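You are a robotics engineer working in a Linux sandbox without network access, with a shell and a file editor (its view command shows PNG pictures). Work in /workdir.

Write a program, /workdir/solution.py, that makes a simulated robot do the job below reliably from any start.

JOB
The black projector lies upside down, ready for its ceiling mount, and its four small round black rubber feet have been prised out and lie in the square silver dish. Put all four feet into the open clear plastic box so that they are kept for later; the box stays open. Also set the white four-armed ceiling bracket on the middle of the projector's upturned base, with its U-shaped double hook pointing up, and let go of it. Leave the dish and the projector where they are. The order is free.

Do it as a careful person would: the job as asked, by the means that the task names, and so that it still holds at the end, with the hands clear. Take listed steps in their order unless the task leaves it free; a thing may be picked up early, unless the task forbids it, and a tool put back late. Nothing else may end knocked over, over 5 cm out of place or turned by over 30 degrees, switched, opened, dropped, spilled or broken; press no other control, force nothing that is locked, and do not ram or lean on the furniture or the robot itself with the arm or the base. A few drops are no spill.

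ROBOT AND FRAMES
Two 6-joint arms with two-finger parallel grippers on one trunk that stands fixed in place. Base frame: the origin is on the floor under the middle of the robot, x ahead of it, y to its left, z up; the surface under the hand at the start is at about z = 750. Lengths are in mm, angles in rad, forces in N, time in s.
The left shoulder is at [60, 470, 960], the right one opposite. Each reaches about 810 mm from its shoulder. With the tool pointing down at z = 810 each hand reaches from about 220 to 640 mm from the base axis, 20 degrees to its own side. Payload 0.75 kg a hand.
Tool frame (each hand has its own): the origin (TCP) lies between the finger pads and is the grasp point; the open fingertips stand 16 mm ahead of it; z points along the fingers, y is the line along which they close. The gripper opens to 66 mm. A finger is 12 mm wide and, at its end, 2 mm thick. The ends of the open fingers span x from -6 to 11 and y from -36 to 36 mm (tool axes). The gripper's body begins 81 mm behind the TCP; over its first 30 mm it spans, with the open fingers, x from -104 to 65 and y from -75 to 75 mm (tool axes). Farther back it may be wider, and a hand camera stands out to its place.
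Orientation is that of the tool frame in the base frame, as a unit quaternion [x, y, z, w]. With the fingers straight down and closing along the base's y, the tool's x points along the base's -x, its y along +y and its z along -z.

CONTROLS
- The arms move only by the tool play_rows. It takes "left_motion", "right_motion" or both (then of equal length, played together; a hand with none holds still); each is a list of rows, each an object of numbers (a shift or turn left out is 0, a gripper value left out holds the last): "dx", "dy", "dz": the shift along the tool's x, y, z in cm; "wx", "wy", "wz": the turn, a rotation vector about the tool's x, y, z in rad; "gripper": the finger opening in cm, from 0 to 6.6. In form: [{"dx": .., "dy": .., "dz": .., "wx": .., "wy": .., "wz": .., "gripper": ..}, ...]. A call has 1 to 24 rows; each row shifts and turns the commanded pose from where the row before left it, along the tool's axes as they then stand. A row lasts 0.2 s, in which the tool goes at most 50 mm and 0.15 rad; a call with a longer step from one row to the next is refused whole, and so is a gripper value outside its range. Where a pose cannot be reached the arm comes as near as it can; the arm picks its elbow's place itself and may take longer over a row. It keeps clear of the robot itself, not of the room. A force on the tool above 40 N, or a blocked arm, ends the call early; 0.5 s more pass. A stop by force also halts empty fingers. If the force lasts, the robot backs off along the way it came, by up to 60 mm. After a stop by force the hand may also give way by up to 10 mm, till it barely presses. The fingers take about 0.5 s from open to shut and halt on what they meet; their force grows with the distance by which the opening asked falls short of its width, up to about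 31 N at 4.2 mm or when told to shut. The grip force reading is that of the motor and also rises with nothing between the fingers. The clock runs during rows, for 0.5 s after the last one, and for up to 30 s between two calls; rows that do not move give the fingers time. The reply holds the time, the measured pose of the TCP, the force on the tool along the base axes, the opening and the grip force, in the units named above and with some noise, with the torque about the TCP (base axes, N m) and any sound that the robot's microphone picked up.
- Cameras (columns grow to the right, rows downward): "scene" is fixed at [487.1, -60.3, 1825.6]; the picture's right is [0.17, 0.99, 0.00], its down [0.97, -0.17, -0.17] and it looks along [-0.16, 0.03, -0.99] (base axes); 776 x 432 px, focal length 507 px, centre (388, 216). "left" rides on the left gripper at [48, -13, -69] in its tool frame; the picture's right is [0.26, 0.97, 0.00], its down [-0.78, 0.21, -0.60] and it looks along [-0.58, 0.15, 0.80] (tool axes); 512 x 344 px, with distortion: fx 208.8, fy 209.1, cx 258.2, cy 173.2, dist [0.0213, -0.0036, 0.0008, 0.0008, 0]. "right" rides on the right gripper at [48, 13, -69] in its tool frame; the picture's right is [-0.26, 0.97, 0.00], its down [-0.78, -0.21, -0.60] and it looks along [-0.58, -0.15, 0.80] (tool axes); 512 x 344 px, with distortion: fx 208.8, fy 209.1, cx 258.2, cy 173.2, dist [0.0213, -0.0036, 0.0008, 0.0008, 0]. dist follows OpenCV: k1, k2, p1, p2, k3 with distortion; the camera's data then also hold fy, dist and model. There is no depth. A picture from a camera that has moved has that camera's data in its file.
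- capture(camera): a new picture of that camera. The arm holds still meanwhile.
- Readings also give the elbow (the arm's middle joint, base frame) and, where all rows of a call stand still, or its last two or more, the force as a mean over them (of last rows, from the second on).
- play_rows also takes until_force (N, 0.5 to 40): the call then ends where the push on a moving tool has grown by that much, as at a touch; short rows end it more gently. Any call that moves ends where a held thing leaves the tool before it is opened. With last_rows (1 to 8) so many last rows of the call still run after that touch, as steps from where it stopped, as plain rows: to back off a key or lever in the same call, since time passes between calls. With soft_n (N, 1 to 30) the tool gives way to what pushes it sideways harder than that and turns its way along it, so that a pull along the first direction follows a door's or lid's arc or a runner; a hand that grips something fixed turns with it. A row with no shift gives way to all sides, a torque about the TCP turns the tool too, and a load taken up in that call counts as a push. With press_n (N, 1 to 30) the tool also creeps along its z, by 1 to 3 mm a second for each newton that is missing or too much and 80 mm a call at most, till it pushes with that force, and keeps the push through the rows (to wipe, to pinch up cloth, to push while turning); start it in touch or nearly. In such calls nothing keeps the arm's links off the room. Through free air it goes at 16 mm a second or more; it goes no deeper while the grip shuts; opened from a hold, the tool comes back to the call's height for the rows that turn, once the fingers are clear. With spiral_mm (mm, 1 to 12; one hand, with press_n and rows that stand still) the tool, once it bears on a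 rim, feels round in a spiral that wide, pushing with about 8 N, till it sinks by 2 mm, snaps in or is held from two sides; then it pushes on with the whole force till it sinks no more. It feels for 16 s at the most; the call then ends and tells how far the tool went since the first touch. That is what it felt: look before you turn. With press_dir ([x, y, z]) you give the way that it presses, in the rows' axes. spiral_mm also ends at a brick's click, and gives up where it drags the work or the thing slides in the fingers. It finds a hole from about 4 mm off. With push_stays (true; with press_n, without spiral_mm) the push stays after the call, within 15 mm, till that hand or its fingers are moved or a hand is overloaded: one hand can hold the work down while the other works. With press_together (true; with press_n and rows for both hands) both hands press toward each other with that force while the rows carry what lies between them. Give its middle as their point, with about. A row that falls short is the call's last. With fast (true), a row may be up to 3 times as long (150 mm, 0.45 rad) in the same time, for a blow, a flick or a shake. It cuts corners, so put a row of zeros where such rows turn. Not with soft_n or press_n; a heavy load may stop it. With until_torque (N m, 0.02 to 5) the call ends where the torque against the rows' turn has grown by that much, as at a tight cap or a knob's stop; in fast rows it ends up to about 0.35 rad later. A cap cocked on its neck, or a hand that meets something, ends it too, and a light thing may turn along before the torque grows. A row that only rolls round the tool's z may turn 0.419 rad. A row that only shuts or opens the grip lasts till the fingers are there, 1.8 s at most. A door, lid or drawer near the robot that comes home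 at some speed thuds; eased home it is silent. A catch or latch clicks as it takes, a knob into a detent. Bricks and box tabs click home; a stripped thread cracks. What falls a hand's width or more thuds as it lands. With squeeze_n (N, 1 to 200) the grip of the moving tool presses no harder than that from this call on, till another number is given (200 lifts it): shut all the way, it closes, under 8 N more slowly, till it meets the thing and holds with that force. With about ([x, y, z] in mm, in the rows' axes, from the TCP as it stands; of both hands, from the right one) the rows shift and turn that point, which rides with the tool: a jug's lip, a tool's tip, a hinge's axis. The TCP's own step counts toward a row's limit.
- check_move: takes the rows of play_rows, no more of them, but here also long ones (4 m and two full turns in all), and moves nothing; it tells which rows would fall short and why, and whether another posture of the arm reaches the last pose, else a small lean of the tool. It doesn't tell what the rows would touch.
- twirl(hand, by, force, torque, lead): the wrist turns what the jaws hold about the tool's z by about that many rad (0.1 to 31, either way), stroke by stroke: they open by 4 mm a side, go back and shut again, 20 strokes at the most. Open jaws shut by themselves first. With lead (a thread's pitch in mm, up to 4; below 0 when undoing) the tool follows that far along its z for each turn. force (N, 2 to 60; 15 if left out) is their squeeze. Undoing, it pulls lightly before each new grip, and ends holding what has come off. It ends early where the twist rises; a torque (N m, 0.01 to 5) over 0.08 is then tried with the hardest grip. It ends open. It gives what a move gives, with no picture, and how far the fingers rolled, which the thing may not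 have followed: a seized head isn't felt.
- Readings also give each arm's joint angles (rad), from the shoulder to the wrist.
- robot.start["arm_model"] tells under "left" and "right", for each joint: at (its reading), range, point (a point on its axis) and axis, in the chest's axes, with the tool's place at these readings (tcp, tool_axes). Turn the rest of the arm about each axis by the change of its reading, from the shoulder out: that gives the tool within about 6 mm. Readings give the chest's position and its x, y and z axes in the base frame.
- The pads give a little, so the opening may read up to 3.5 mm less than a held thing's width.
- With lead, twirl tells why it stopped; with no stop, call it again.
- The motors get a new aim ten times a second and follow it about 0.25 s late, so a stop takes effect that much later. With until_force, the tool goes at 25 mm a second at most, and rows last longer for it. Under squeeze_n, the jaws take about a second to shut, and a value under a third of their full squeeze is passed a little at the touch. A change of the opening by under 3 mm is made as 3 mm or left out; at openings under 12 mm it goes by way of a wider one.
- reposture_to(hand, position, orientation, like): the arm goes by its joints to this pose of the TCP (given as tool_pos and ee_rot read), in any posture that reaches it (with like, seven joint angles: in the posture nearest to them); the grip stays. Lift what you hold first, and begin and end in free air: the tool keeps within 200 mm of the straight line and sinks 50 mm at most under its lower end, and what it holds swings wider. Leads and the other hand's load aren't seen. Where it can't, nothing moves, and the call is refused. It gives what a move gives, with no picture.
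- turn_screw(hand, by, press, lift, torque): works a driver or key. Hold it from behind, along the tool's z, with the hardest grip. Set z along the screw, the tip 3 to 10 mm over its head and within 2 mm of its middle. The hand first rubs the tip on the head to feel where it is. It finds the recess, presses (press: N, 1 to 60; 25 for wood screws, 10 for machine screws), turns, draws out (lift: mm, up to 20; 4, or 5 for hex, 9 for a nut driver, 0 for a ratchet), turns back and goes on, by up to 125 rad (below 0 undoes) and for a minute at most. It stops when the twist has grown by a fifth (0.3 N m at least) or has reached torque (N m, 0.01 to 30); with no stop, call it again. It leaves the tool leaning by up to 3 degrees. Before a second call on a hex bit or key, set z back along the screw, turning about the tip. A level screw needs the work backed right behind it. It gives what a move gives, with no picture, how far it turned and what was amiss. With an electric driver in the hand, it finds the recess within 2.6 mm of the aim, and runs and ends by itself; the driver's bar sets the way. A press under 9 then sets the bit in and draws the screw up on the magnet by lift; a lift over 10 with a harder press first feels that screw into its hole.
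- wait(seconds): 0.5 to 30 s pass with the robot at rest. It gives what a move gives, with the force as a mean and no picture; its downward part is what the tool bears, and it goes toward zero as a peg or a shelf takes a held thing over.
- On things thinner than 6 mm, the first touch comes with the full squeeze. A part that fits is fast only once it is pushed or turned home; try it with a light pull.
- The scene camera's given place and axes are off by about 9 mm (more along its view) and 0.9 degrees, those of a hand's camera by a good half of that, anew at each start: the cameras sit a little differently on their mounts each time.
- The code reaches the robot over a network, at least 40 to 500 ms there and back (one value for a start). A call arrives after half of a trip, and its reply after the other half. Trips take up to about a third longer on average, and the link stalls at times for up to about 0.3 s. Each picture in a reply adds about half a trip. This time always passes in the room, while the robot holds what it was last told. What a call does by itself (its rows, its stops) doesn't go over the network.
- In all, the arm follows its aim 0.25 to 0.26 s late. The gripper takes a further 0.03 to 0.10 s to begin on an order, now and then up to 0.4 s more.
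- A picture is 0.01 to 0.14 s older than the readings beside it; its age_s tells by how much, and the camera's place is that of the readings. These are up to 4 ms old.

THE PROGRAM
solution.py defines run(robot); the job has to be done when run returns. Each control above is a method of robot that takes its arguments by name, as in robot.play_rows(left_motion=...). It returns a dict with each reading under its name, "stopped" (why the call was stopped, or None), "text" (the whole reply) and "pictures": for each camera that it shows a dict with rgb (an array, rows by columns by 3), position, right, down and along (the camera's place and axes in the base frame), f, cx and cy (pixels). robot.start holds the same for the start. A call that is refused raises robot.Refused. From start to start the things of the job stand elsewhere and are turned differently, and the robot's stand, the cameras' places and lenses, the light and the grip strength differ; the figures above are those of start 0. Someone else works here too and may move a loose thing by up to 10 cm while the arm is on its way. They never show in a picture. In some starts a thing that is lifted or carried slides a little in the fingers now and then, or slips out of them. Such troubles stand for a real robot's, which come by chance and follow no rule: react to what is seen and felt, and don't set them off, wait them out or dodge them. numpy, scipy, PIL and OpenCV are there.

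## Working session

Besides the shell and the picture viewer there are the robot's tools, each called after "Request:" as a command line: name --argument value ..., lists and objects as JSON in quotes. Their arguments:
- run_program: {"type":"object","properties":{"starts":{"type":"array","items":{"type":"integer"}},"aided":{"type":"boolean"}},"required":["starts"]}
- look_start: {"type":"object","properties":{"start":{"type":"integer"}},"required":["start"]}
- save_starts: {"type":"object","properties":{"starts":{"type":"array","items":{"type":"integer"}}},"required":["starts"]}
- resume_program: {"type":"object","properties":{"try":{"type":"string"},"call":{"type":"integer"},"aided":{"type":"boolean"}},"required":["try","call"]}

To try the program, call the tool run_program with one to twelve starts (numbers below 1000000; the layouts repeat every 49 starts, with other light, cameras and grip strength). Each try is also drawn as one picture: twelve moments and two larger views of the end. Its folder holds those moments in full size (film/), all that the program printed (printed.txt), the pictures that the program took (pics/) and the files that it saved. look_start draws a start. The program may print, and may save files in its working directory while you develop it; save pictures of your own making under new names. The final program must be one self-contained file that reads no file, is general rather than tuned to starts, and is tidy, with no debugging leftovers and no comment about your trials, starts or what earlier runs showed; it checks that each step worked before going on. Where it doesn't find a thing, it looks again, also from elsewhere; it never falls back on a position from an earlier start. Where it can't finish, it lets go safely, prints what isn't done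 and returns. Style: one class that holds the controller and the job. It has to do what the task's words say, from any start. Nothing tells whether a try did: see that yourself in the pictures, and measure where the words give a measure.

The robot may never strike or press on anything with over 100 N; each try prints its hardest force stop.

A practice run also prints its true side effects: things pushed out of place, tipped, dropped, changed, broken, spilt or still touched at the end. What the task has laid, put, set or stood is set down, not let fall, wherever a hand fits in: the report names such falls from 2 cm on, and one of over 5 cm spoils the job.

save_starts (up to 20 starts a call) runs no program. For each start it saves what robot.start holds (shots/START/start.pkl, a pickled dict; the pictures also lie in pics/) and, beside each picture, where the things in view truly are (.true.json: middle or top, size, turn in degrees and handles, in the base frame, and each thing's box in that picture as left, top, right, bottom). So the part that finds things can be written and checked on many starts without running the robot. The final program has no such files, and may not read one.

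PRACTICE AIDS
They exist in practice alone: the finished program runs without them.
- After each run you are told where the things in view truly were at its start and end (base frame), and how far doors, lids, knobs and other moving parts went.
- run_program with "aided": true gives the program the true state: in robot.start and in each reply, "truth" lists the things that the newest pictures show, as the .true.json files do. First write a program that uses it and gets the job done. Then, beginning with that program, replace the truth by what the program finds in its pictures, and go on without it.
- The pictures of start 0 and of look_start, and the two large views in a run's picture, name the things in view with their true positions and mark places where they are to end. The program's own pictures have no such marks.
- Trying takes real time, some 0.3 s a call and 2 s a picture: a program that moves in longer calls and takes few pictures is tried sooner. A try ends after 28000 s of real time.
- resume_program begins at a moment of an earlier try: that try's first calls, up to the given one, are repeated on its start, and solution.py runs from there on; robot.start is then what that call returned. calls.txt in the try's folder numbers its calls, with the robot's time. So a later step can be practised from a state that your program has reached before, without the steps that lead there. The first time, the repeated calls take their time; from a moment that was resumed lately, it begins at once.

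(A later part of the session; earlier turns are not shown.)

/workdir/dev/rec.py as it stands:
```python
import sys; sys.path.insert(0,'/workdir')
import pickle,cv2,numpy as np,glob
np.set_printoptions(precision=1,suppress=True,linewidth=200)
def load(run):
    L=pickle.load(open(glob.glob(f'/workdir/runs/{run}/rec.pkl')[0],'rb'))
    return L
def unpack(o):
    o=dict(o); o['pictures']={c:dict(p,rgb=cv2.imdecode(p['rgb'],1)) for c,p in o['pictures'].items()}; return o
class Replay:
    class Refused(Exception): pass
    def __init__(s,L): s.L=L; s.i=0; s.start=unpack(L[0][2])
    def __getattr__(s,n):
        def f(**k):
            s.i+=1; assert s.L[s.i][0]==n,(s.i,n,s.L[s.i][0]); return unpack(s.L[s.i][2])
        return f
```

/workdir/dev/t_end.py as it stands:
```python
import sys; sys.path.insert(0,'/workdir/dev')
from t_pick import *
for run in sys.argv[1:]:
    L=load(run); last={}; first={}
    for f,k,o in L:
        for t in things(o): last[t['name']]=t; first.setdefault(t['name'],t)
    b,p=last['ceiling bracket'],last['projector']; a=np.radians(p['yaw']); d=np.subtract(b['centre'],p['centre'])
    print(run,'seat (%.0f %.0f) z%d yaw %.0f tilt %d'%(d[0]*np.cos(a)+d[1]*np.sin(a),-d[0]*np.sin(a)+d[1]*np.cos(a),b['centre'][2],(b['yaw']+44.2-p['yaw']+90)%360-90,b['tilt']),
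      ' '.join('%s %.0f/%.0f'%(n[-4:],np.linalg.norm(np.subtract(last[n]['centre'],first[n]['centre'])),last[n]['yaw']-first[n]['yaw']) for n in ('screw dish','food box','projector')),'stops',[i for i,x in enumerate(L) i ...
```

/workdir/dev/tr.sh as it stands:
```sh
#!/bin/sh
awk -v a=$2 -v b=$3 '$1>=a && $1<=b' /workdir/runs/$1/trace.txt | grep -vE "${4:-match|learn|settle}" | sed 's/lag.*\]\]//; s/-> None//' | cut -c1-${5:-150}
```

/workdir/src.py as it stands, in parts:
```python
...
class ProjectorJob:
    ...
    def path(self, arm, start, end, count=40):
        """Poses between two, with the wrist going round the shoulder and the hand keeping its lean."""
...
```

Request:
run_program --starts '[22,33,34,56,63,80]' --aided true

```text
start 22: the program ran to its end; ended at 298 s after 147 calls; force stops 0; side effects: none; picture: runs/033_start22/film.png
truly, at the start (base frame, mm): rubber foot middle [262.0, -82.0, 756.0], turned -90.0 degrees; food box middle [282.0, -366.0, 780.0], turned -86.0 degrees; rubber foot middle [262.0, -118.0, 756.0], turned -90.0 degrees; rubber foot middle [298.0, -82.0, 756.0], turned -90.0 degrees; rubber foot middle [298.0, -118.0, 756.0], turned -90.0 degrees; ceiling bracket middle [510.0, -200.0, 775.0], turned -90.0 degrees; projector middle [450.0, 243.0, 810.0], turned -91.0 degrees; screw dish middle [280.0, -100.0, 756.0], turned -90.0 degrees; lens cap middle [294.0, 162.0, 822.0], turned -91.0 degrees; focus ring middle [304.0, 162.0, 822.0], turned to 20.0 degrees (shut 0.0, open 120.0); tilt foot middle [354.0, 228.0, 857.0], turned -91.0 degrees; first arm pivot middle [452.0, -197.0, 774.0], turned to 0.0 degrees (shut -60.0, open 40.0); first bracket arm middle [431.0, -185.0, 767.0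], slid to 0.0 (shut -46.0, open 24.0); second bracket arm middle [494.0, -117.0, 767.0], slid to -0.0 (shut -48.0, open 22.0); bracket yoke middle [510.0, -200.0, 792.0], turned to 0.0 degrees (shut 0.0, open 360.0); second arm pivot middle [507.0, -140.0, 774.0], turned to 0.0 degrees (shut -60.0, open 40.0)
truly, at the end (base frame, mm): food box middle [282.0, -366.0, 780.0], turned -86.0 degrees; ceiling bracket middle [472.0, 237.0, 889.0], turned 46.0 degrees; projector middle [450.0, 243.0, 810.0], turned -91.0 degrees; screw dish middle [281.0, -98.0, 756.0], turned -90.0 degrees; lid middle [330.0, -650.0, 763.0], turned -90.0 degrees; dust filter middle [481.0, 384.0, 817.0], turned -91.0 degrees; third bracket arm middle [430.0, 291.0, 878.0], slid to 0.0 (shut -34.0, open 36.0); third arm pivot middle [433.0, 280.0, 885.0], turned to 0.5 degrees (shut -60.0, open 40.0); fourth bracket arm middle [519.0, 307.0, 884.0], slid to -0.0 (shut -48.0, open 22.0); video lead plug middle [570.0, -621.0, 755.0], turned 0.0 degrees; tilt foot middle [354.0, 228.0, 857.0], turned -91.0 degrees; fourth arm pivot middle [512.0, 282.0, 890.0], turned to 0.4 degrees (shut -60.0, open 40.0)
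truly, parts that move: focus ring turns from 0 (shut) to 120 (open) degrees: 20 at the start, 20 to 20 on the way, 20 at the end; first arm pivot turns from -60 (shut) to 40 (open) degrees: 0 at the start, -2.4 to 0.4 on the way, -2.4 at the end; first bracket arm slides from -46 (shut) to 24 (open) mm: 0 at the start, -0.1 to 0 on the way, -0.1 at the end; second bracket arm slides from -48 (shut) to 22 (open) mm: -0 at the start, -0 to -0 on the way, 0 at the end; bracket yoke turns from 0 (shut) to 360 (open) degrees: 0 at the start, -0.6 to 0.1 on the way, -0.3 at the end; second arm pivot turns from -60 (shut) to 40 (open) degrees: 0 at the start, 0 to 0 on the way, 0 at the end; fourth arm pivot turns from -60 (shut) to 40 (open) degrees: -0 at the start, -0.1 to 0.4 on the way, 0.4 at the end; fourth bracket arm slides from -48 (shut) to 22 (open) mm: 0 at the start, 0 to 0 on the way, -0 at the end
calls 148 seated True cpu 27 feet 4

start 33: the program ran to its end; ended at 299 s after 149 calls; force stops 0; side effects: none; picture: runs/033_start33/film.png
truly, at the start (base frame, mm): rubber foot middle [262.0, -32.0, 756.0], turned -90.0 degrees; food box middle [303.0, -249.0, 780.0], turned 163.0 degrees; rubber foot middle [262.0, -68.0, 756.0], turned -90.0 degrees; rubber foot middle [298.0, -32.0, 756.0], turned -90.0 degrees; rubber foot middle [298.0, -68.0, 756.0], turned -90.0 degrees; ceiling bracket middle [510.0, -150.0, 775.0], turned -90.0 degrees; projector middle [390.0, 310.0, 810.0], turned -20.0 degrees; screw dish middle [280.0, -50.0, 756.0], turned -90.0 degrees; tilt foot middle [372.0, 215.0, 857.0], turned -20.0 degrees; lens cap middle [413.0, 136.0, 822.0], turned -20.0 degrees; focus ring middle [416.0, 145.0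, 822.0], turned to 20.0 degrees (shut 0.0, open 120.0); first bracket arm middle [431.0, -135.0, 767.0], slid to 0.0 (shut -46.0, open 24.0); first arm pivot middle [452.0, -147.0, 774.0], turned to 0.0 degrees (shut -60.0, open 40.0); second bracket arm middle [494.0, -67.0, 767.0], slid to -0.0 (shut -48.0, open 22.0); second arm pivot middle [507.0, -89.0, 774.0], turned to 0.0 degrees (shut -60.0, open 40.0); bracket yoke middle [510.0, -149.0, 792.0], turned to 0.0 degrees (shut 0.0, open 360.0)
truly, at the end (base frame, mm): rubber foot middle [279.0, -242.0, 757.0], turned -79.0 degrees; food box middle [303.0, -249.0, 780.0], turned 163.0 degrees; ceiling bracket middle [393.0, 327.0, 884.0], turned -64.0 degrees; projector middle [390.0, 310.0, 810.0], turned -20.0 degrees; screw dish middle [282.0, -47.0, 756.0], turned -90.0 degrees; second bracket arm middle [343.0, 395.0, 876.0], slid to 0.1 (shut -48.0, open 22.0); lid middle [330.0, -600.0, 763.0], turned -90.0 degrees; second arm pivot middle [364.0, 380.0, 883.0], turned to 0.1 degrees (shut -60.0, open 40.0); dust filter middle [268.0, 387.0, 817.0], turned -20.0 degrees; bracket yoke middle [393.0, 328.0, 901.0], turned to 1.7 degrees (shut 0.0, open 360.0); first bracket arm middle [315.0, 306.0, 876.0], slid to 0.1 (shut -46.0, open 24.0); first arm pivot middle [339.0, 305.0, 883.0], turned to -0.1 degrees (shut -60.0, open 40.0); third arm pivot middle [447.0, 349.0, 883.0], turned to -0.3 degrees (shut -60.0, open 40.0); third bracket arm middle [459.0, 348.0, 876.0], slid to -0.1 (shut -34.0, open 36.0); fourth arm pivot middle [422.0, 274.0, 883.0], turned to 0.0 degrees (shut -60.0, open 40.0); video lead plug middle [570.0, -570.0, 755.0], turned 0.0 degrees
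truly, parts that move: focus ring turns from 0 (shut) to 120 (open) degrees: 20 at the start, 20 to 20 on the way, 20 at the end; first bracket arm slides from -46 (shut) to 24 (open) mm: 0 at the start, 0 to 0.1 on the way, 0.1 at the end; first arm pivot turns from -60 (shut) to 40 (open) degrees: 0 at the start, -0.2 to 0 on the way, -0.1 at the end; second bracket arm slides from -48 (shut) to 22 (open) mm: -0 at the start, -0 to 0.1 on the way, 0.1 at the end; second arm pivot turns from -60 (shut) to 40 (open) degrees: 0 at the start, 0 to 0.2 on the way, 0.1 at the end; bracket yoke turns from 0 (shut) to 360 (open) degrees: 0 at the start, 0 to 1.7 on the way, 1.7 at the end; fourth arm pivot turns from -60 (shut) to 40 (open) degrees: -0 at the start, -0 to -0 on the way, 0 at the end; fourth bracket arm slides from -48 (shut) to 22 (open) mm: 0 at the start, -0.1 to 0 on the way, -0.1 at the end
calls 150 seated True cpu 32 feet 4

start 34: the program ran to its end; ended at 138 s after 56 calls; force stops 1, the hardest at 40 N; side effects: none; picture: runs/033_start34/film.png
truly, at the start (base frame, mm): food box middle [317.0, -277.0, 780.0], turned 61.0 degrees; ceiling bracket middle [510.0, -200.0, 775.0], turned -90.0 degrees; projector middle [346.0, 334.0, 810.0], turned 3.0 degrees; screw dish middle [280.0, -100.0, 756.0], turned -90.0 degrees; lens cap middle [436.0, 182.0, 822.0], turned 3.0 degrees; focus ring middle [435.0, 192.0, 822.0], turned to 20.0 degrees (shut 0.0, open 120.0); tilt foot middle [367.0, 238.0, 857.0], turned 3.0 degrees; second bracket arm middle [494.0, -117.0, 767.0], slid to -0.0 (shut -48.0, open 22.0); second arm pivot middle [507.0, -140.0, 774.0], turned to 0.0 degrees (shut -60.0, open 40.0); first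 bracket arm middle [431.0, -185.0, 767.0], slid to 0.0 (shut -46.0, open 24.0); first arm pivot middle [452.0, -197.0, 774.0], turned to 0.0 degrees (shut -60.0, open 40.0); bracket yoke middle [510.0, -199.0, 792.0], turned to 0.0 degrees (shut 0.0, open 360.0); lid middle [330.0, -650.0, 763.0], turned -90.0 degrees; fourth bracket arm middle [526.0, -283.0, 767.0], slid to 0.0 (shut -48.0, open 22.0); fourth arm pivot middle [513.0, -261.0, 774.0], turned to -0.0 degrees (shut -60.0, open 40.0); tin lid middle [635.0, -505.0, 770.0], turned -90.0 degrees
truly, at the end (base frame, mm): rubber foot middle [262.0, -82.0, 756.0], turned -90.0 degrees; food box middle [317.0, -277.0, 780.0], turned 61.0 degrees; rubber foot middle [262.0, -118.0, 756.0], turned -90.0 degrees; rubber foot middle [298.0, -82.0, 756.0], turned -90.0 degrees; rubber foot middle [298.0, -118.0, 756.0], turned -90.0 degrees; ceiling bracket middle [353.0, 342.0, 889.0], turned -42.0 degrees; projector middle [346.0, 334.0, 810.0], turned 3.0 degrees; screw dish middle [280.0, -100.0, 756.0], turned -90.0 degrees; second bracket arm middle [281.0, 385.0, 878.0], slid to 0.0 (shut -48.0, open 22.0); second arm pivot middle [306.0, 380.0, 885.0], turned to 0.2 degrees (shut -60.0, open 40.0); lid middle [330.0, -650.0, 763.0], turned -90.0 degrees; third arm pivot middle [395.0, 382.0, 885.0], turned to -0.1 degrees (shut -60.0, open 40.0); bracket yoke middle [353.0, 344.0, 906.0], turned to 2.4 degrees (shut 0.0, open 360.0); third bracket arm middle [406.0, 386.0, 878.0], slid to -0.0 (shut -34.0, open 36.0); dust filter middle [203.0, 356.0, 817.0], turned 3.0 degrees; first arm pivot middle [312.0, 301.0, 891.0], turned to -1.8 degrees (shut -60.0, open 40.0)
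truly, parts that move: focus ring turns from 0 (shut) to 120 (open) degrees: 20 at the start, 20 to 20 on the way, 20 at the end; second bracket arm slides from -48 (shut) to 22 (open) mm: -0 at the start, -0 to -0 on the way, 0 at the end; second arm pivot turns from -60 (shut) to 40 (open) degrees: 0 at the start, 0 to 0.2 on the way, 0.2 at the end; first bracket arm slides from -46 (shut) to 24 (open) mm: 0 at the start, 0 to 0 on the way, 0 at the end; first arm pivot turns from -60 (shut) to 40 (open) degrees: 0 at the start, -1.8 to 0.6 on the way, -1.8 at the end; bracket yoke turns from 0 (shut) to 360 (open) degrees: 0 at the start, 0 to 2.4 on the way, 2.4 at the end; fourth bracket arm slides from -48 (shut) to 22 (open) mm: 0 at the start, 0 to 0 on the way, -0 at the end; fourth arm pivot turns from -60 (shut) to 40 (open) degrees: -0 at the start, -0.2 to -0 on the way, -0.1 at the end
find was cut short: stopped in row 3 (left hand): the force on the tool passed its limit at 40 N (the readings are from after the stop); the commanded pose is now the measured one
Not done: only 0 of 4 rubber feet were seen in the box.
calls 57 seated True cpu 30 feet 0

start 56: the program ran to its end; ended at 292 s after 151 calls; force stops 0; side effects: none; picture: runs/033_start56/film.png
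truly, at the start (base frame, mm): rubber foot middle [312.0, -82.0, 756.0], turned -90.0 degrees; food box middle [363.0, -330.0, 780.0], turned -28.0 degrees; rubber foot middle [348.0, -82.0, 756.0], turned -90.0 degrees; rubber foot middle [348.0, -118.0, 756.0], turned -90.0 degrees; ceiling bracket middle [560.0, -200.0, 775.0], turned -90.0 degrees; projector middle [512.0, 182.0, 810.0], turned -37.0 degrees; screw dish middle [330.0, -100.0, 756.0], turned -90.0 degrees; tilt foot middle [466.0, 96.0, 857.0], turned -37.0 degrees; lens cap middle [482.0, 9.0, 822.0], turned -37.0 degrees; focus ring middle [488.0, 17.0, 822.0], turned to 20.0 degrees (shut 0.0, open 120.0); first bracket arm middle [481.0, -185.0, 767.0], slid to 0.0 (shut -46.0, open 24.0); second bracket arm middle [544.0, -117.0, 767.0], slid to -0.0 (shut -48.0, open 22.0); dust filter middle [417.0, 292.0, 817.0], turned -37.0 degrees; bracket yoke middle [560.0, -200.0, 792.0], turned to 0.0 degrees (shut 0.0, open 360.0); fourth arm pivot middle [563.0, -261.0, 774.0], turned to -0.0 degrees (shut -60.0, open 40.0); fourth bracket arm middle [576.0, -283.0, 767.0], slid to 0.0 (shut -48.0, open 22.0)
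truly, at the end (base frame, mm): food box middle [363.0, -330.0, 780.0], turned -28.0 degrees; ceiling bracket middle [517.0, 192.0, 893.0], turned 99.0 degrees; projector middle [512.0, 182.0, 810.0], turned -37.0 degrees; screw dish middle [331.0, -97.0, 756.0], turned -86.0 degrees; lid middle [380.0, -650.0, 763.0], turned -90.0 degrees; dust filter middle [417.0, 292.0, 817.0], turned -37.0 degrees
truly, parts that move: focus ring turns from 0 (shut) to 120 (open) degrees: 20 at the start, 20 to 20 on the way, 20 at the end; first bracket arm slides from -46 (shut) to 24 (open) mm: 0 at the start, -0.1 to 0 on the way, -0.1 at the end; second bracket arm slides from -48 (shut) to 22 (open) mm: -0 at the start, -0 to -0 on the way, -0 at the end; bracket yoke turns from 0 (shut) to 360 (open) degrees: 0 at the start, 0 to 1.8 on the way, 1.8 at the end; fourth arm pivot turns from -60 (shut) to 40 (open) degrees: -0 at the start, -0 to 0.1 on the way, 0.1 at the end; fourth bracket arm slides from -48 (shut) to 22 (open) mm: 0 at the start, 0 to 0 on the way, -0 at the end; third bracket arm slides from -34 (shut) to 36 (open) mm: -0 at the start, -0 to 0.1 on the way, 0.1 at the end; first arm pivot turns from -60 (shut) to 40 (open) degrees: 0 at the start, -0.1 to 0.8 on the way, 0.8 at the end
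calls 152 seated True cpu 15 feet 4

start 63: the program ran to its end; ended at 366 s after 169 calls; force stops 2, the hardest at 40 N; side effects: none; picture: runs/033_start63/film.png
truly, at the start (base frame, mm): rubber foot middle [362.0, -32.0, 756.0], turned -90.0 degrees; food box middle [393.0, -367.0, 780.0], turned 111.0 degrees; rubber foot middle [362.0, -68.0, 756.0], turned -90.0 degrees; rubber foot middle [398.0, -32.0, 756.0], turned -90.0 degrees; rubber foot middle [398.0, -68.0, 756.0], turned -90.0 degrees; ceiling bracket middle [610.0, -150.0, 775.0], turned -90.0 degrees; projector middle [472.0, 264.0, 810.0], turned -47.0 degrees; screw dish middle [380.0, -50.0, 756.0], turned -90.0 degrees; tilt foot middle [412.0, 187.0, 857.0], turned -47.0 degrees; lens cap middle [413.0, 99.0, 822.0], turned -47.0 degrees; focus ring middle [420.0, 105.0, 822.0], turned to 20.0 degrees (shut 0.0, open 120.0); first bracket arm middle [531.0, -135.0, 767.0], slid to 0.0 (shut -46.0, open 24.0); first arm pivot middle [552.0, -147.0, 774.0], turned to 0.0 degrees (shut -60.0, open 40.0); dust filter middle [398.0, 388.0, 817.0], turned -47.0 degrees; bracket yoke middle [610.0, -150.0, 792.0], turned to 0.0 degrees (shut 0.0, open 360.0)
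truly, at the end (base frame, mm): rubber foot middle [395.0, -373.0, 757.0], turned -68.0 degrees; food box middle [393.0, -367.0, 780.0], turned 111.0 degrees; rubber foot middle [382.0, -362.0, 757.0], turned -121.0 degrees; rubber foot middle [383.0, -343.0, 757.0], turned -139.0 degrees; rubber foot middle [395.0, -392.0, 757.0], turned -116.0 degrees; ceiling bracket middle [552.0, -10.0, 781.0], turned 161.0 degrees; projector middle [472.0, 264.0, 810.0], turned -47.0 degrees; screw dish middle [377.0, -41.0, 756.0], turned -88.0 degrees; lid middle [430.0, -600.0, 763.0], turned -90.0 degrees; dust filter middle [398.0, 388.0, 817.0], turned -47.0 degrees
truly, parts that move: focus ring turns from 0 (shut) to 120 (open) degrees: 20 at the start, 20 to 20 on the way, 20 at the end; first bracket arm slides from -46 (shut) to 24 (open) mm: 0 at the start, 0 to 0 on the way, -0 at the end; first arm pivot turns from -60 (shut) to 40 (open) degrees: 0 at the start, -0.7 to 0.2 on the way, -0.7 at the end; bracket yoke turns from 0 (shut) to 360 (open) degrees: 0 at the start, -0.1 to 2.9 on the way, 2.9 at the end; second bracket arm slides from -48 (shut) to 22 (open) mm: -0 at the start, -0 to -0 on the way, 0 at the end; second arm pivot turns from -60 (shut) to 40 (open) degrees: 0 at the start, -1.1 to 0.4 on the way, 0.4 at the end; fourth arm pivot turns from -60 (shut) to 40 (open) degrees: -0 at the start, -1.5 to 0.5 on the way, -1.5 at the end; fourth bracket arm slides from -48 (shut) to 22 (open) mm: 0 at the start, 0 to 0 on the way, 0 at the end
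move_bracket was cut short: stopped in row 21 (left hand): the force on the tool passed its limit at 40 N (the readings are from after the stop); the commanded pose is now the measured one
Not done: the bracket was not seen on the middle of the projector.
calls 170 seated False cpu 19 feet 4

start 80: the program ran to its end; ended at 302 s after 147 calls; force stops 0; side effects: none; picture: runs/033_start80/film.png
truly, at the start (base frame, mm): rubber foot middle [362.0, -82.0, 756.0], turned -90.0 degrees; food box middle [368.0, -416.0, 780.0], turned -166.0 degrees; rubber foot middle [362.0, -118.0, 756.0], turned -90.0 degrees; rubber foot middle [398.0, -82.0, 756.0], turned -90.0 degrees; rubber foot middle [398.0, -118.0, 756.0], turned -90.0 degrees; ceiling bracket middle [610.0, -200.0, 775.0], turned -90.0 degrees; projector middle [574.0, 207.0, 810.0], turned -104.0 degrees; screw dish middle [380.0, -100.0, 756.0], turned -90.0 degrees; lens cap middle [404.0, 165.0, 822.0], turned -104.0 degrees; focus ring middle [413.0, 162.0, 822.0], turned to 20.0 degrees (shut 0.0, open 120.0); tilt foot middle [477.0, 215.0, 857.0], turned -104.0 degrees; fourth arm pivot middle [613.0, -260.0, 774.0], turned to -0.0 degrees (shut -60.0, open 40.0); first arm pivot middle [552.0, -197.0, 774.0], turned to 0.0 degrees (shut -60.0, open 40.0); fourth bracket arm middle [626.0, -283.0, 767.0], slid to 0.0 (shut -48.0, open 22.0); first bracket arm middle [531.0, -185.0, 767.0], slid to 0.0 (shut -46.0, open 24.0); bracket yoke middle [610.0, -199.0, 792.0], turned to 0.0 degrees (shut 0.0, open 360.0)
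truly, at the end (base frame, mm): rubber foot middle [344.0, -415.0, 757.0], turned 142.0 degrees; food box middle [368.0, -416.0, 780.0], turned -166.0 degrees; rubber foot middle [361.0, -417.0, 757.0], turned 145.0 degrees; rubber foot middle [391.0, -408.0, 757.0], turned 146.0 degrees; rubber foot middle [374.0, -406.0, 757.0], turned 148.0 degrees; ceiling bracket middle [589.0, 205.0, 889.0], turned 32.0 degrees; projector middle [574.0, 207.0, 810.0], turned -104.0 degrees; screw dish middle [383.0, -96.0, 756.0], turned -90.0 degrees; lid middle [430.0, -650.0, 763.0], turned -90.0 degrees
truly, parts that move: focus ring turns from 0 (shut) to 120 (open) degrees: 20 at the start, 20 to 20 on the way, 20 at the end; fourth arm pivot turns from -60 (shut) to 40 (open) degrees: -0 at the start, -0 to 0.3 on the way, -0 at the end; first arm pivot turns from -60 (shut) to 40 (open) degrees: 0 at the start, -0.7 to 0.8 on the way, -0.7 at the end; fourth bracket arm slides from -48 (shut) to 22 (open) mm: 0 at the start, 0 to 0 on the way, 0 at the end; first bracket arm slides from -46 (shut) to 24 (open) mm: 0 at the start, 0 to 0 on the way, 0 at the end; bracket yoke turns from 0 (shut) to 360 (open) degrees: 0 at the start, -0.4 to 0.2 on the way, 0.2 at the end; second bracket arm slides from -48 (shut) to 22 (open) mm: -0 at the start, -0 to -0 on the way, -0 at the end; second arm pivot turns from -60 (shut) to 40 (open) degrees: 0 at the start, -0.1 to 1.3 on the way, 1.3 at the end
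calls 148 seated True cpu 17 feet 4
```

```bash
cd /workdir && export OMP_NUM_THREADS=1; python3 dev/t_end.py $(ls runs | grep ^033)
```

```text
033_start22 seat (6 22) z889 yaw 181 tilt 4 dish 2/0  box 0/0 ctor 0/0 stops []
033_start33 seat (-3 17) z884 yaw 0 tilt 0 dish 4/0  box 0/0 ctor 0/0 stops []
033_start34 seat (7 8) z889 yaw -1 tilt 4 dish 0/0  box 0/0 ctor 0/0 stops [4]
033_start56 seat (-2 11) z893 yaw 180 tilt 4 dish 3/4  box 0/0 ctor 0/0 stops []
033_start63 seat (255 -128) z781 yaw 252 tilt 2 dish 9/2  box 0/0 ctor 0/0 stops [137, 139]
033_start80 seat (-2 15) z889 yaw 180 tilt 4 dish 5/0  box 0/0 ctor 0/0 stops []
```

```bash
cd /workdir && export OMP_NUM_THREADS=1; sh dev/tr.sh 033_start34 0 10 | sed 's/  */ /g'; python3 - <<'E'
import sys; sys.path.insert(0,'/workdir/dev')
from rec import *
L=load('033_start34')
for i in (0,2,3,4,5):
    f,k,o=L[i]; print(i,f,*[(n,o[n]) for n in ('left_tool_pos','left_joint angles','left_ft_force','right_tool_pos')])
print([ {a:round(b,3) for a,b in r.items()} for r in L[4][1]['left_motion'][:4]])
E
sh dev/tr.sh 033_start63 122 170 | sed 's/  */ /g; s/ rot [0-9.]*//' | cut -c1-135
```

```text
 1 find(dish, box, bracket, projector) CUT stopped in row 3 (left hand): the force on the tool passed i
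 1 survey() CUT stopped in row 3 (left hand): the force on the tool passed i
 1 move(R, <264.3 -611.5 1066.3 y-20.0 t0.0>) err [2.4, 0.5, -0.8] rot 0.4 g 65.9
 1 sync(R) 
 3 move(L, <353.8 6.8 991.9 y-0.2 t1.0>, <264.3 611.5 1066.3 y20.0 t0.0>) CUT stopped in row 3 (left hand): the force on the tool passed i
 3 sync(L) 
 5 free_hand(L) 
 5 let_go(L) 
 5 grip(L, 66.0) -> 65.9
 6 move(L, <348.8 17.1 1046.6 y-0.5 t4.4>) err [-13.9, 23.6, -16.4] rot 0.1 g 65.9
 6 sync(L) 
 8 move_bracket() -> False
 8 find(bracket, projector) -> True
 8 survey() -> (projector, box, dish, bracket)
 8 move(L, <264.3 611.5 1066.3 y20.0 t0.0>) err [1.9, 0.6, -0.5] rot 0.5 g 65.9
 10 bracket_seated() -> False
 10 plan_carry() -> leg(R hold<-0.6 1.3 59.6 y113.8 t25.0> slid<522.4 -208.2 750.0 y-46.2 t0.0> goal<375.0 16.0 750.0 y-36.0 t0.0>)
 10 take_bracket(leg(R hold<-0.6 1.3 59.6 y113.8 t25.0> slid<522.4 -208.2 750.0 y-46.2 t0.0> goal<375.0 16.0 750.0 y-36.0 t0.0>)) -> True
 10 inspect(R, bracket, (-60, 0, 150), 67.6, 66.0) -> viewR
 10 move(R, <499.5 -263.6 924.0 y67.6 t0.0>) err [0.1, 1.1, -0.9] rot 0.6 g 65.9
0 start ('left_tool_pos', [353.6, 6.7, 994.3]) ('left_joint angles', [1.005, 0.824, 0.0, 0.497, 0.002, 1.834, 1.002]) ('left_ft_force', [2.9, -4.2, 1.1]) ('right_tool_pos', [395.6, -469.7, 1036.6])
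2 play_rows ('left_tool_pos', [353.6, 6.7, 992.0]) ('left_joint angles', [1.005, 0.824, 0.0, 0.506, 0.002, 1.829, 1.002]) ('left_ft_force', [-10.1, 16.2, -8.2]) ('right_tool_pos', [266.6, -610.9, 1065.5])
3 reposture_to ('left_tool_pos', [344.9, 19.7, 955.9]) ('left_joint angles', [1.005, 0.834, 0.0, 0.616, 0.003, 1.827, 1.002]) ('left_ft_force', [6.4, -9.1, 6.0]) ('right_tool_pos', [266.3, -611.3, 1065.5])
4 play_rows ('left_tool_pos', [350.0, 17.6, 972.6]) ('left_joint angles', [1.002, 0.789, 0.0, 0.641, -0.002, 1.785, 0.993]) ('left_ft_force', [-18.7, 28.4, -10.9]) ('right_tool_pos', [267.0, -611.5, 1065.6])
5 play_rows ('left_tool_pos', [349.5, 17.2, 971.6]) ('left_joint angles', [1.004, 0.792, 0.0, 0.637, -0.002, 1.789, 0.995]) ('left_ft_force', [-17.6, 27.4, -9.3]) ('right_tool_pos', [266.9, -611.5, 1065.6])
[{'dx': 0.031, 'dy': 0.041, 'dz': -3.35, 'wx': 0.081, 'wy': -0.052, 'wz': 0.001}, {'dx': -0.992, 'dy': 0.368, 'dz': -2.412, 'wx': 0.058, 'wy': -0.041, 'wz': -0.004}, {'dx': -2.395, 'dy': 2.524, 'dz': -0.295, 'wx': -0.004, 'wy': -0.002, 'wz': -0.013}, {'dx': -1.899, 'dy': 2.939, 'dz': -0.215, 'wx': -0.002, 'wy': -0.002, 'wz': -0.014}]
122 move_bracket() CUT stopped in row 21 (left hand): the force on the tool passed 
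122 find(bracket, projector) -> True
122 survey() -> (projector, box, bracket)
122 move(R, <264.3 -611.4 1066.3 y-20.0 t0.0>) err [-4.3, 0.6, -1.4] g 65.7
125 bracket_seated() -> False
125 plan_carry() -> leg(L hold<1.1 -2.4 59.3 y113.8 t55.0> slid<412.1 -43.6 750.0 y-109.0 t0.0> goal<488.5 274.6 862.0 y132.4 t0.0>)
125 take_bracket(leg(L hold<1.1 -2.4 59.3 y113.8 t55.0> slid<412.1 -43.6 750.0 y-109.0 t0.0> goal<488.5 274.6 862.0 y132.4 t0.0>)) -> T
125 inspect(L, bracket, (-60, 0, 150), 4.8, 66.0) -> viewL
125 move(L, <337.8 -27.5 916.6 y4.8 t10.0>) err [-1.1, -0.1, -1.4] g 66.0
128 move(L, <409.4 -44.5 859.3 y5.1 t55.0>) err [-0.1, 1.6, -2.2] g 66.0
130 lower(L, <409.4 -44.5 809.3 y5.1 t55.0>) 
130 move(L, <409.4 -44.5 833.2 y5.1 t55.0>) err [-0.9, -0.7, -1.3] g 66.0
131 move(L, <409.4 -44.5 809.3 y5.1 t55.0>) err [-1.4, -2.8, -1.3] g 66.0
132 move(L, <409.4 -44.5 809.3 y5.1 t55.0>) err [-0.8, -1.9, 1.3] g 66.0
133 move(L, <409.4 -44.5 809.3 y5.1 t55.0>) err [0.1, -0.5, -1.1] g 66.0
134 grip(L, 0) -> 37.8
135 carry_bracket(leg(L hold<1.1 -2.4 59.3 y113.8 t55.0> slid<412.1 -43.6 750.0 y-109.0 t0.0> goal<488.5 274.6 862.0 y132.4 t0.0>)) CUT
135 carry_over(L, <489.5 277.0 921.3 y-113.8 t55.0>) CUT stopped in row 21 (left hand): the force on the tool passed 
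135 move(L, <409.3 -44.5 956.7 y5.0 t54.9>) err [-2.4, 3.5, 1.8] g 37.8
137 move(L, <489.5 277.0 956.7 y-113.8 t55.0>) CUT stopped in row 21 (left hand): the force on the tool passed 
138 free_hand(L) 
138 carry_over(L, <409.3 -44.5 808.6 y5.0 t54.9>) CUT stopped in row 13 (left hand): the force on the tool passed 
138 move(L, <553.2 -15.3 956.6 y-40.2 t52.7>) CUT stopped in row 13 (left hand): the force on the tool passed 
138 sync(L) 
140 touch_down(L, <551.7 -14.7 808.6 y-40.4 t50.7>, 123.1, 0.0) 
140 move(L, <551.7 -14.7 931.7 y-40.4 t50.7>) err [-0.2, 0.5, -6.6] g 37.8
140 sync(L) 
142 move(L, <551.7 -14.7 920.7 y-40.4 t50.7>) err [-0.3, -0.0, -3.7] g 37.8
143 move(L, <551.7 -14.7 915.2 y-40.4 t50.7>) err [0.8, -0.6, 2.5] g 37.8
144 move(L, <551.7 -14.7 909.6 y-40.4 t50.7>) err [0.0, 0.5, -4.1] g 37.8
145 move(L, <551.7 -14.7 904.1 y-40.4 t50.7>) err [0.9, 0.1, 3.4] g 37.8
146 move(L, <551.7 -14.7 898.6 y-40.4 t50.7>) err [-1.6, 1.9, -2.4] g 37.8
147 move(L, <551.7 -14.7 893.1 y-40.4 t50.7>) err [0.4, 1.1, -1.3] g 37.8
148 move(L, <551.7 -14.7 887.6 y-40.4 t50.7>) err [-1.1, 0.0, -3.1] g 37.8
149 move(L, <551.7 -14.7 882.0 y-40.4 t50.7>) err [-0.3, 1.1, -1.4] g 37.8
150 move(L, <551.7 -14.7 876.5 y-40.4 t50.7>) err [-1.2, 1.3, -2.0] g 37.8
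151 move(L, <551.7 -14.7 871.0 y-40.4 t50.7>) err [-1.0, 1.0, -0.7] g 37.8
152 move(L, <551.7 -14.7 865.5 y-40.4 t50.7>) err [-0.1, 1.8, -0.6] g 37.8
153 move(L, <551.7 -14.7 859.9 y-40.4 t50.7>) err [-0.7, 1.5, -3.3] g 37.8
154 move(L, <551.7 -14.7 854.4 y-40.4 t50.7>) err [-1.8, 0.6, -2.5] g 37.8
155 move(L, <551.7 -14.7 848.9 y-40.4 t50.7>) err [-0.1, 2.0, 0.3] g 37.8
156 move(L, <551.7 -14.7 843.4 y-40.4 t50.7>) err [-1.0, 0.9, -0.7] g 37.8
157 move(L, <551.7 -14.7 837.8 y-40.4 t50.7>) err [-0.5, 1.4, 0.0] g 37.8
158 move(L, <551.7 -14.7 832.3 y-40.4 t50.7>) err [-0.4, 1.3, 0.9] g 37.8
159 move(L, <551.7 -14.7 826.8 y-40.4 t50.7>) err [-1.1, 1.3, -0.9] g 37.8
160 move(L, <551.7 -14.7 821.3 y-40.4 t50.7>) err [-1.6, 0.5, -2.4] g 37.8
161 move(L, <551.7 -14.7 815.7 y-40.4 t50.7>) err [-2.1, 1.0, -2.6] g 37.8
162 move(L, <551.7 -14.7 810.2 y-40.4 t50.7>) err [0.2, 1.0, 2.9] g 37.8
163 move(L, <551.7 -14.7 804.7 y-40.4 t50.7>) err [1.5, -1.9, 7.9] g 37.8
164 move(L, <551.7 -14.7 799.2 y-40.4 t50.7>) err [3.1, -2.2, 13.7] g 37.8
165 let_go(L) 
165 grip(L, 66.0) -> 65.7
166 move(L, <553.2 -17.5 887.0 y-40.3 t51.9>) err [-0.7, 0.5, 5.1] g 65.7
167 move_bracket() -> True
167 find(bracket, projector) -> True
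167 survey() -> (projector, box, dish, bracket)
167 move(L, <264.3 611.6 1066.3 y20.0 t0.0>) err [-1.0, -0.6, -0.4] g 65.7
170 bracket_seated() -> False
170 plan_carry() 
```

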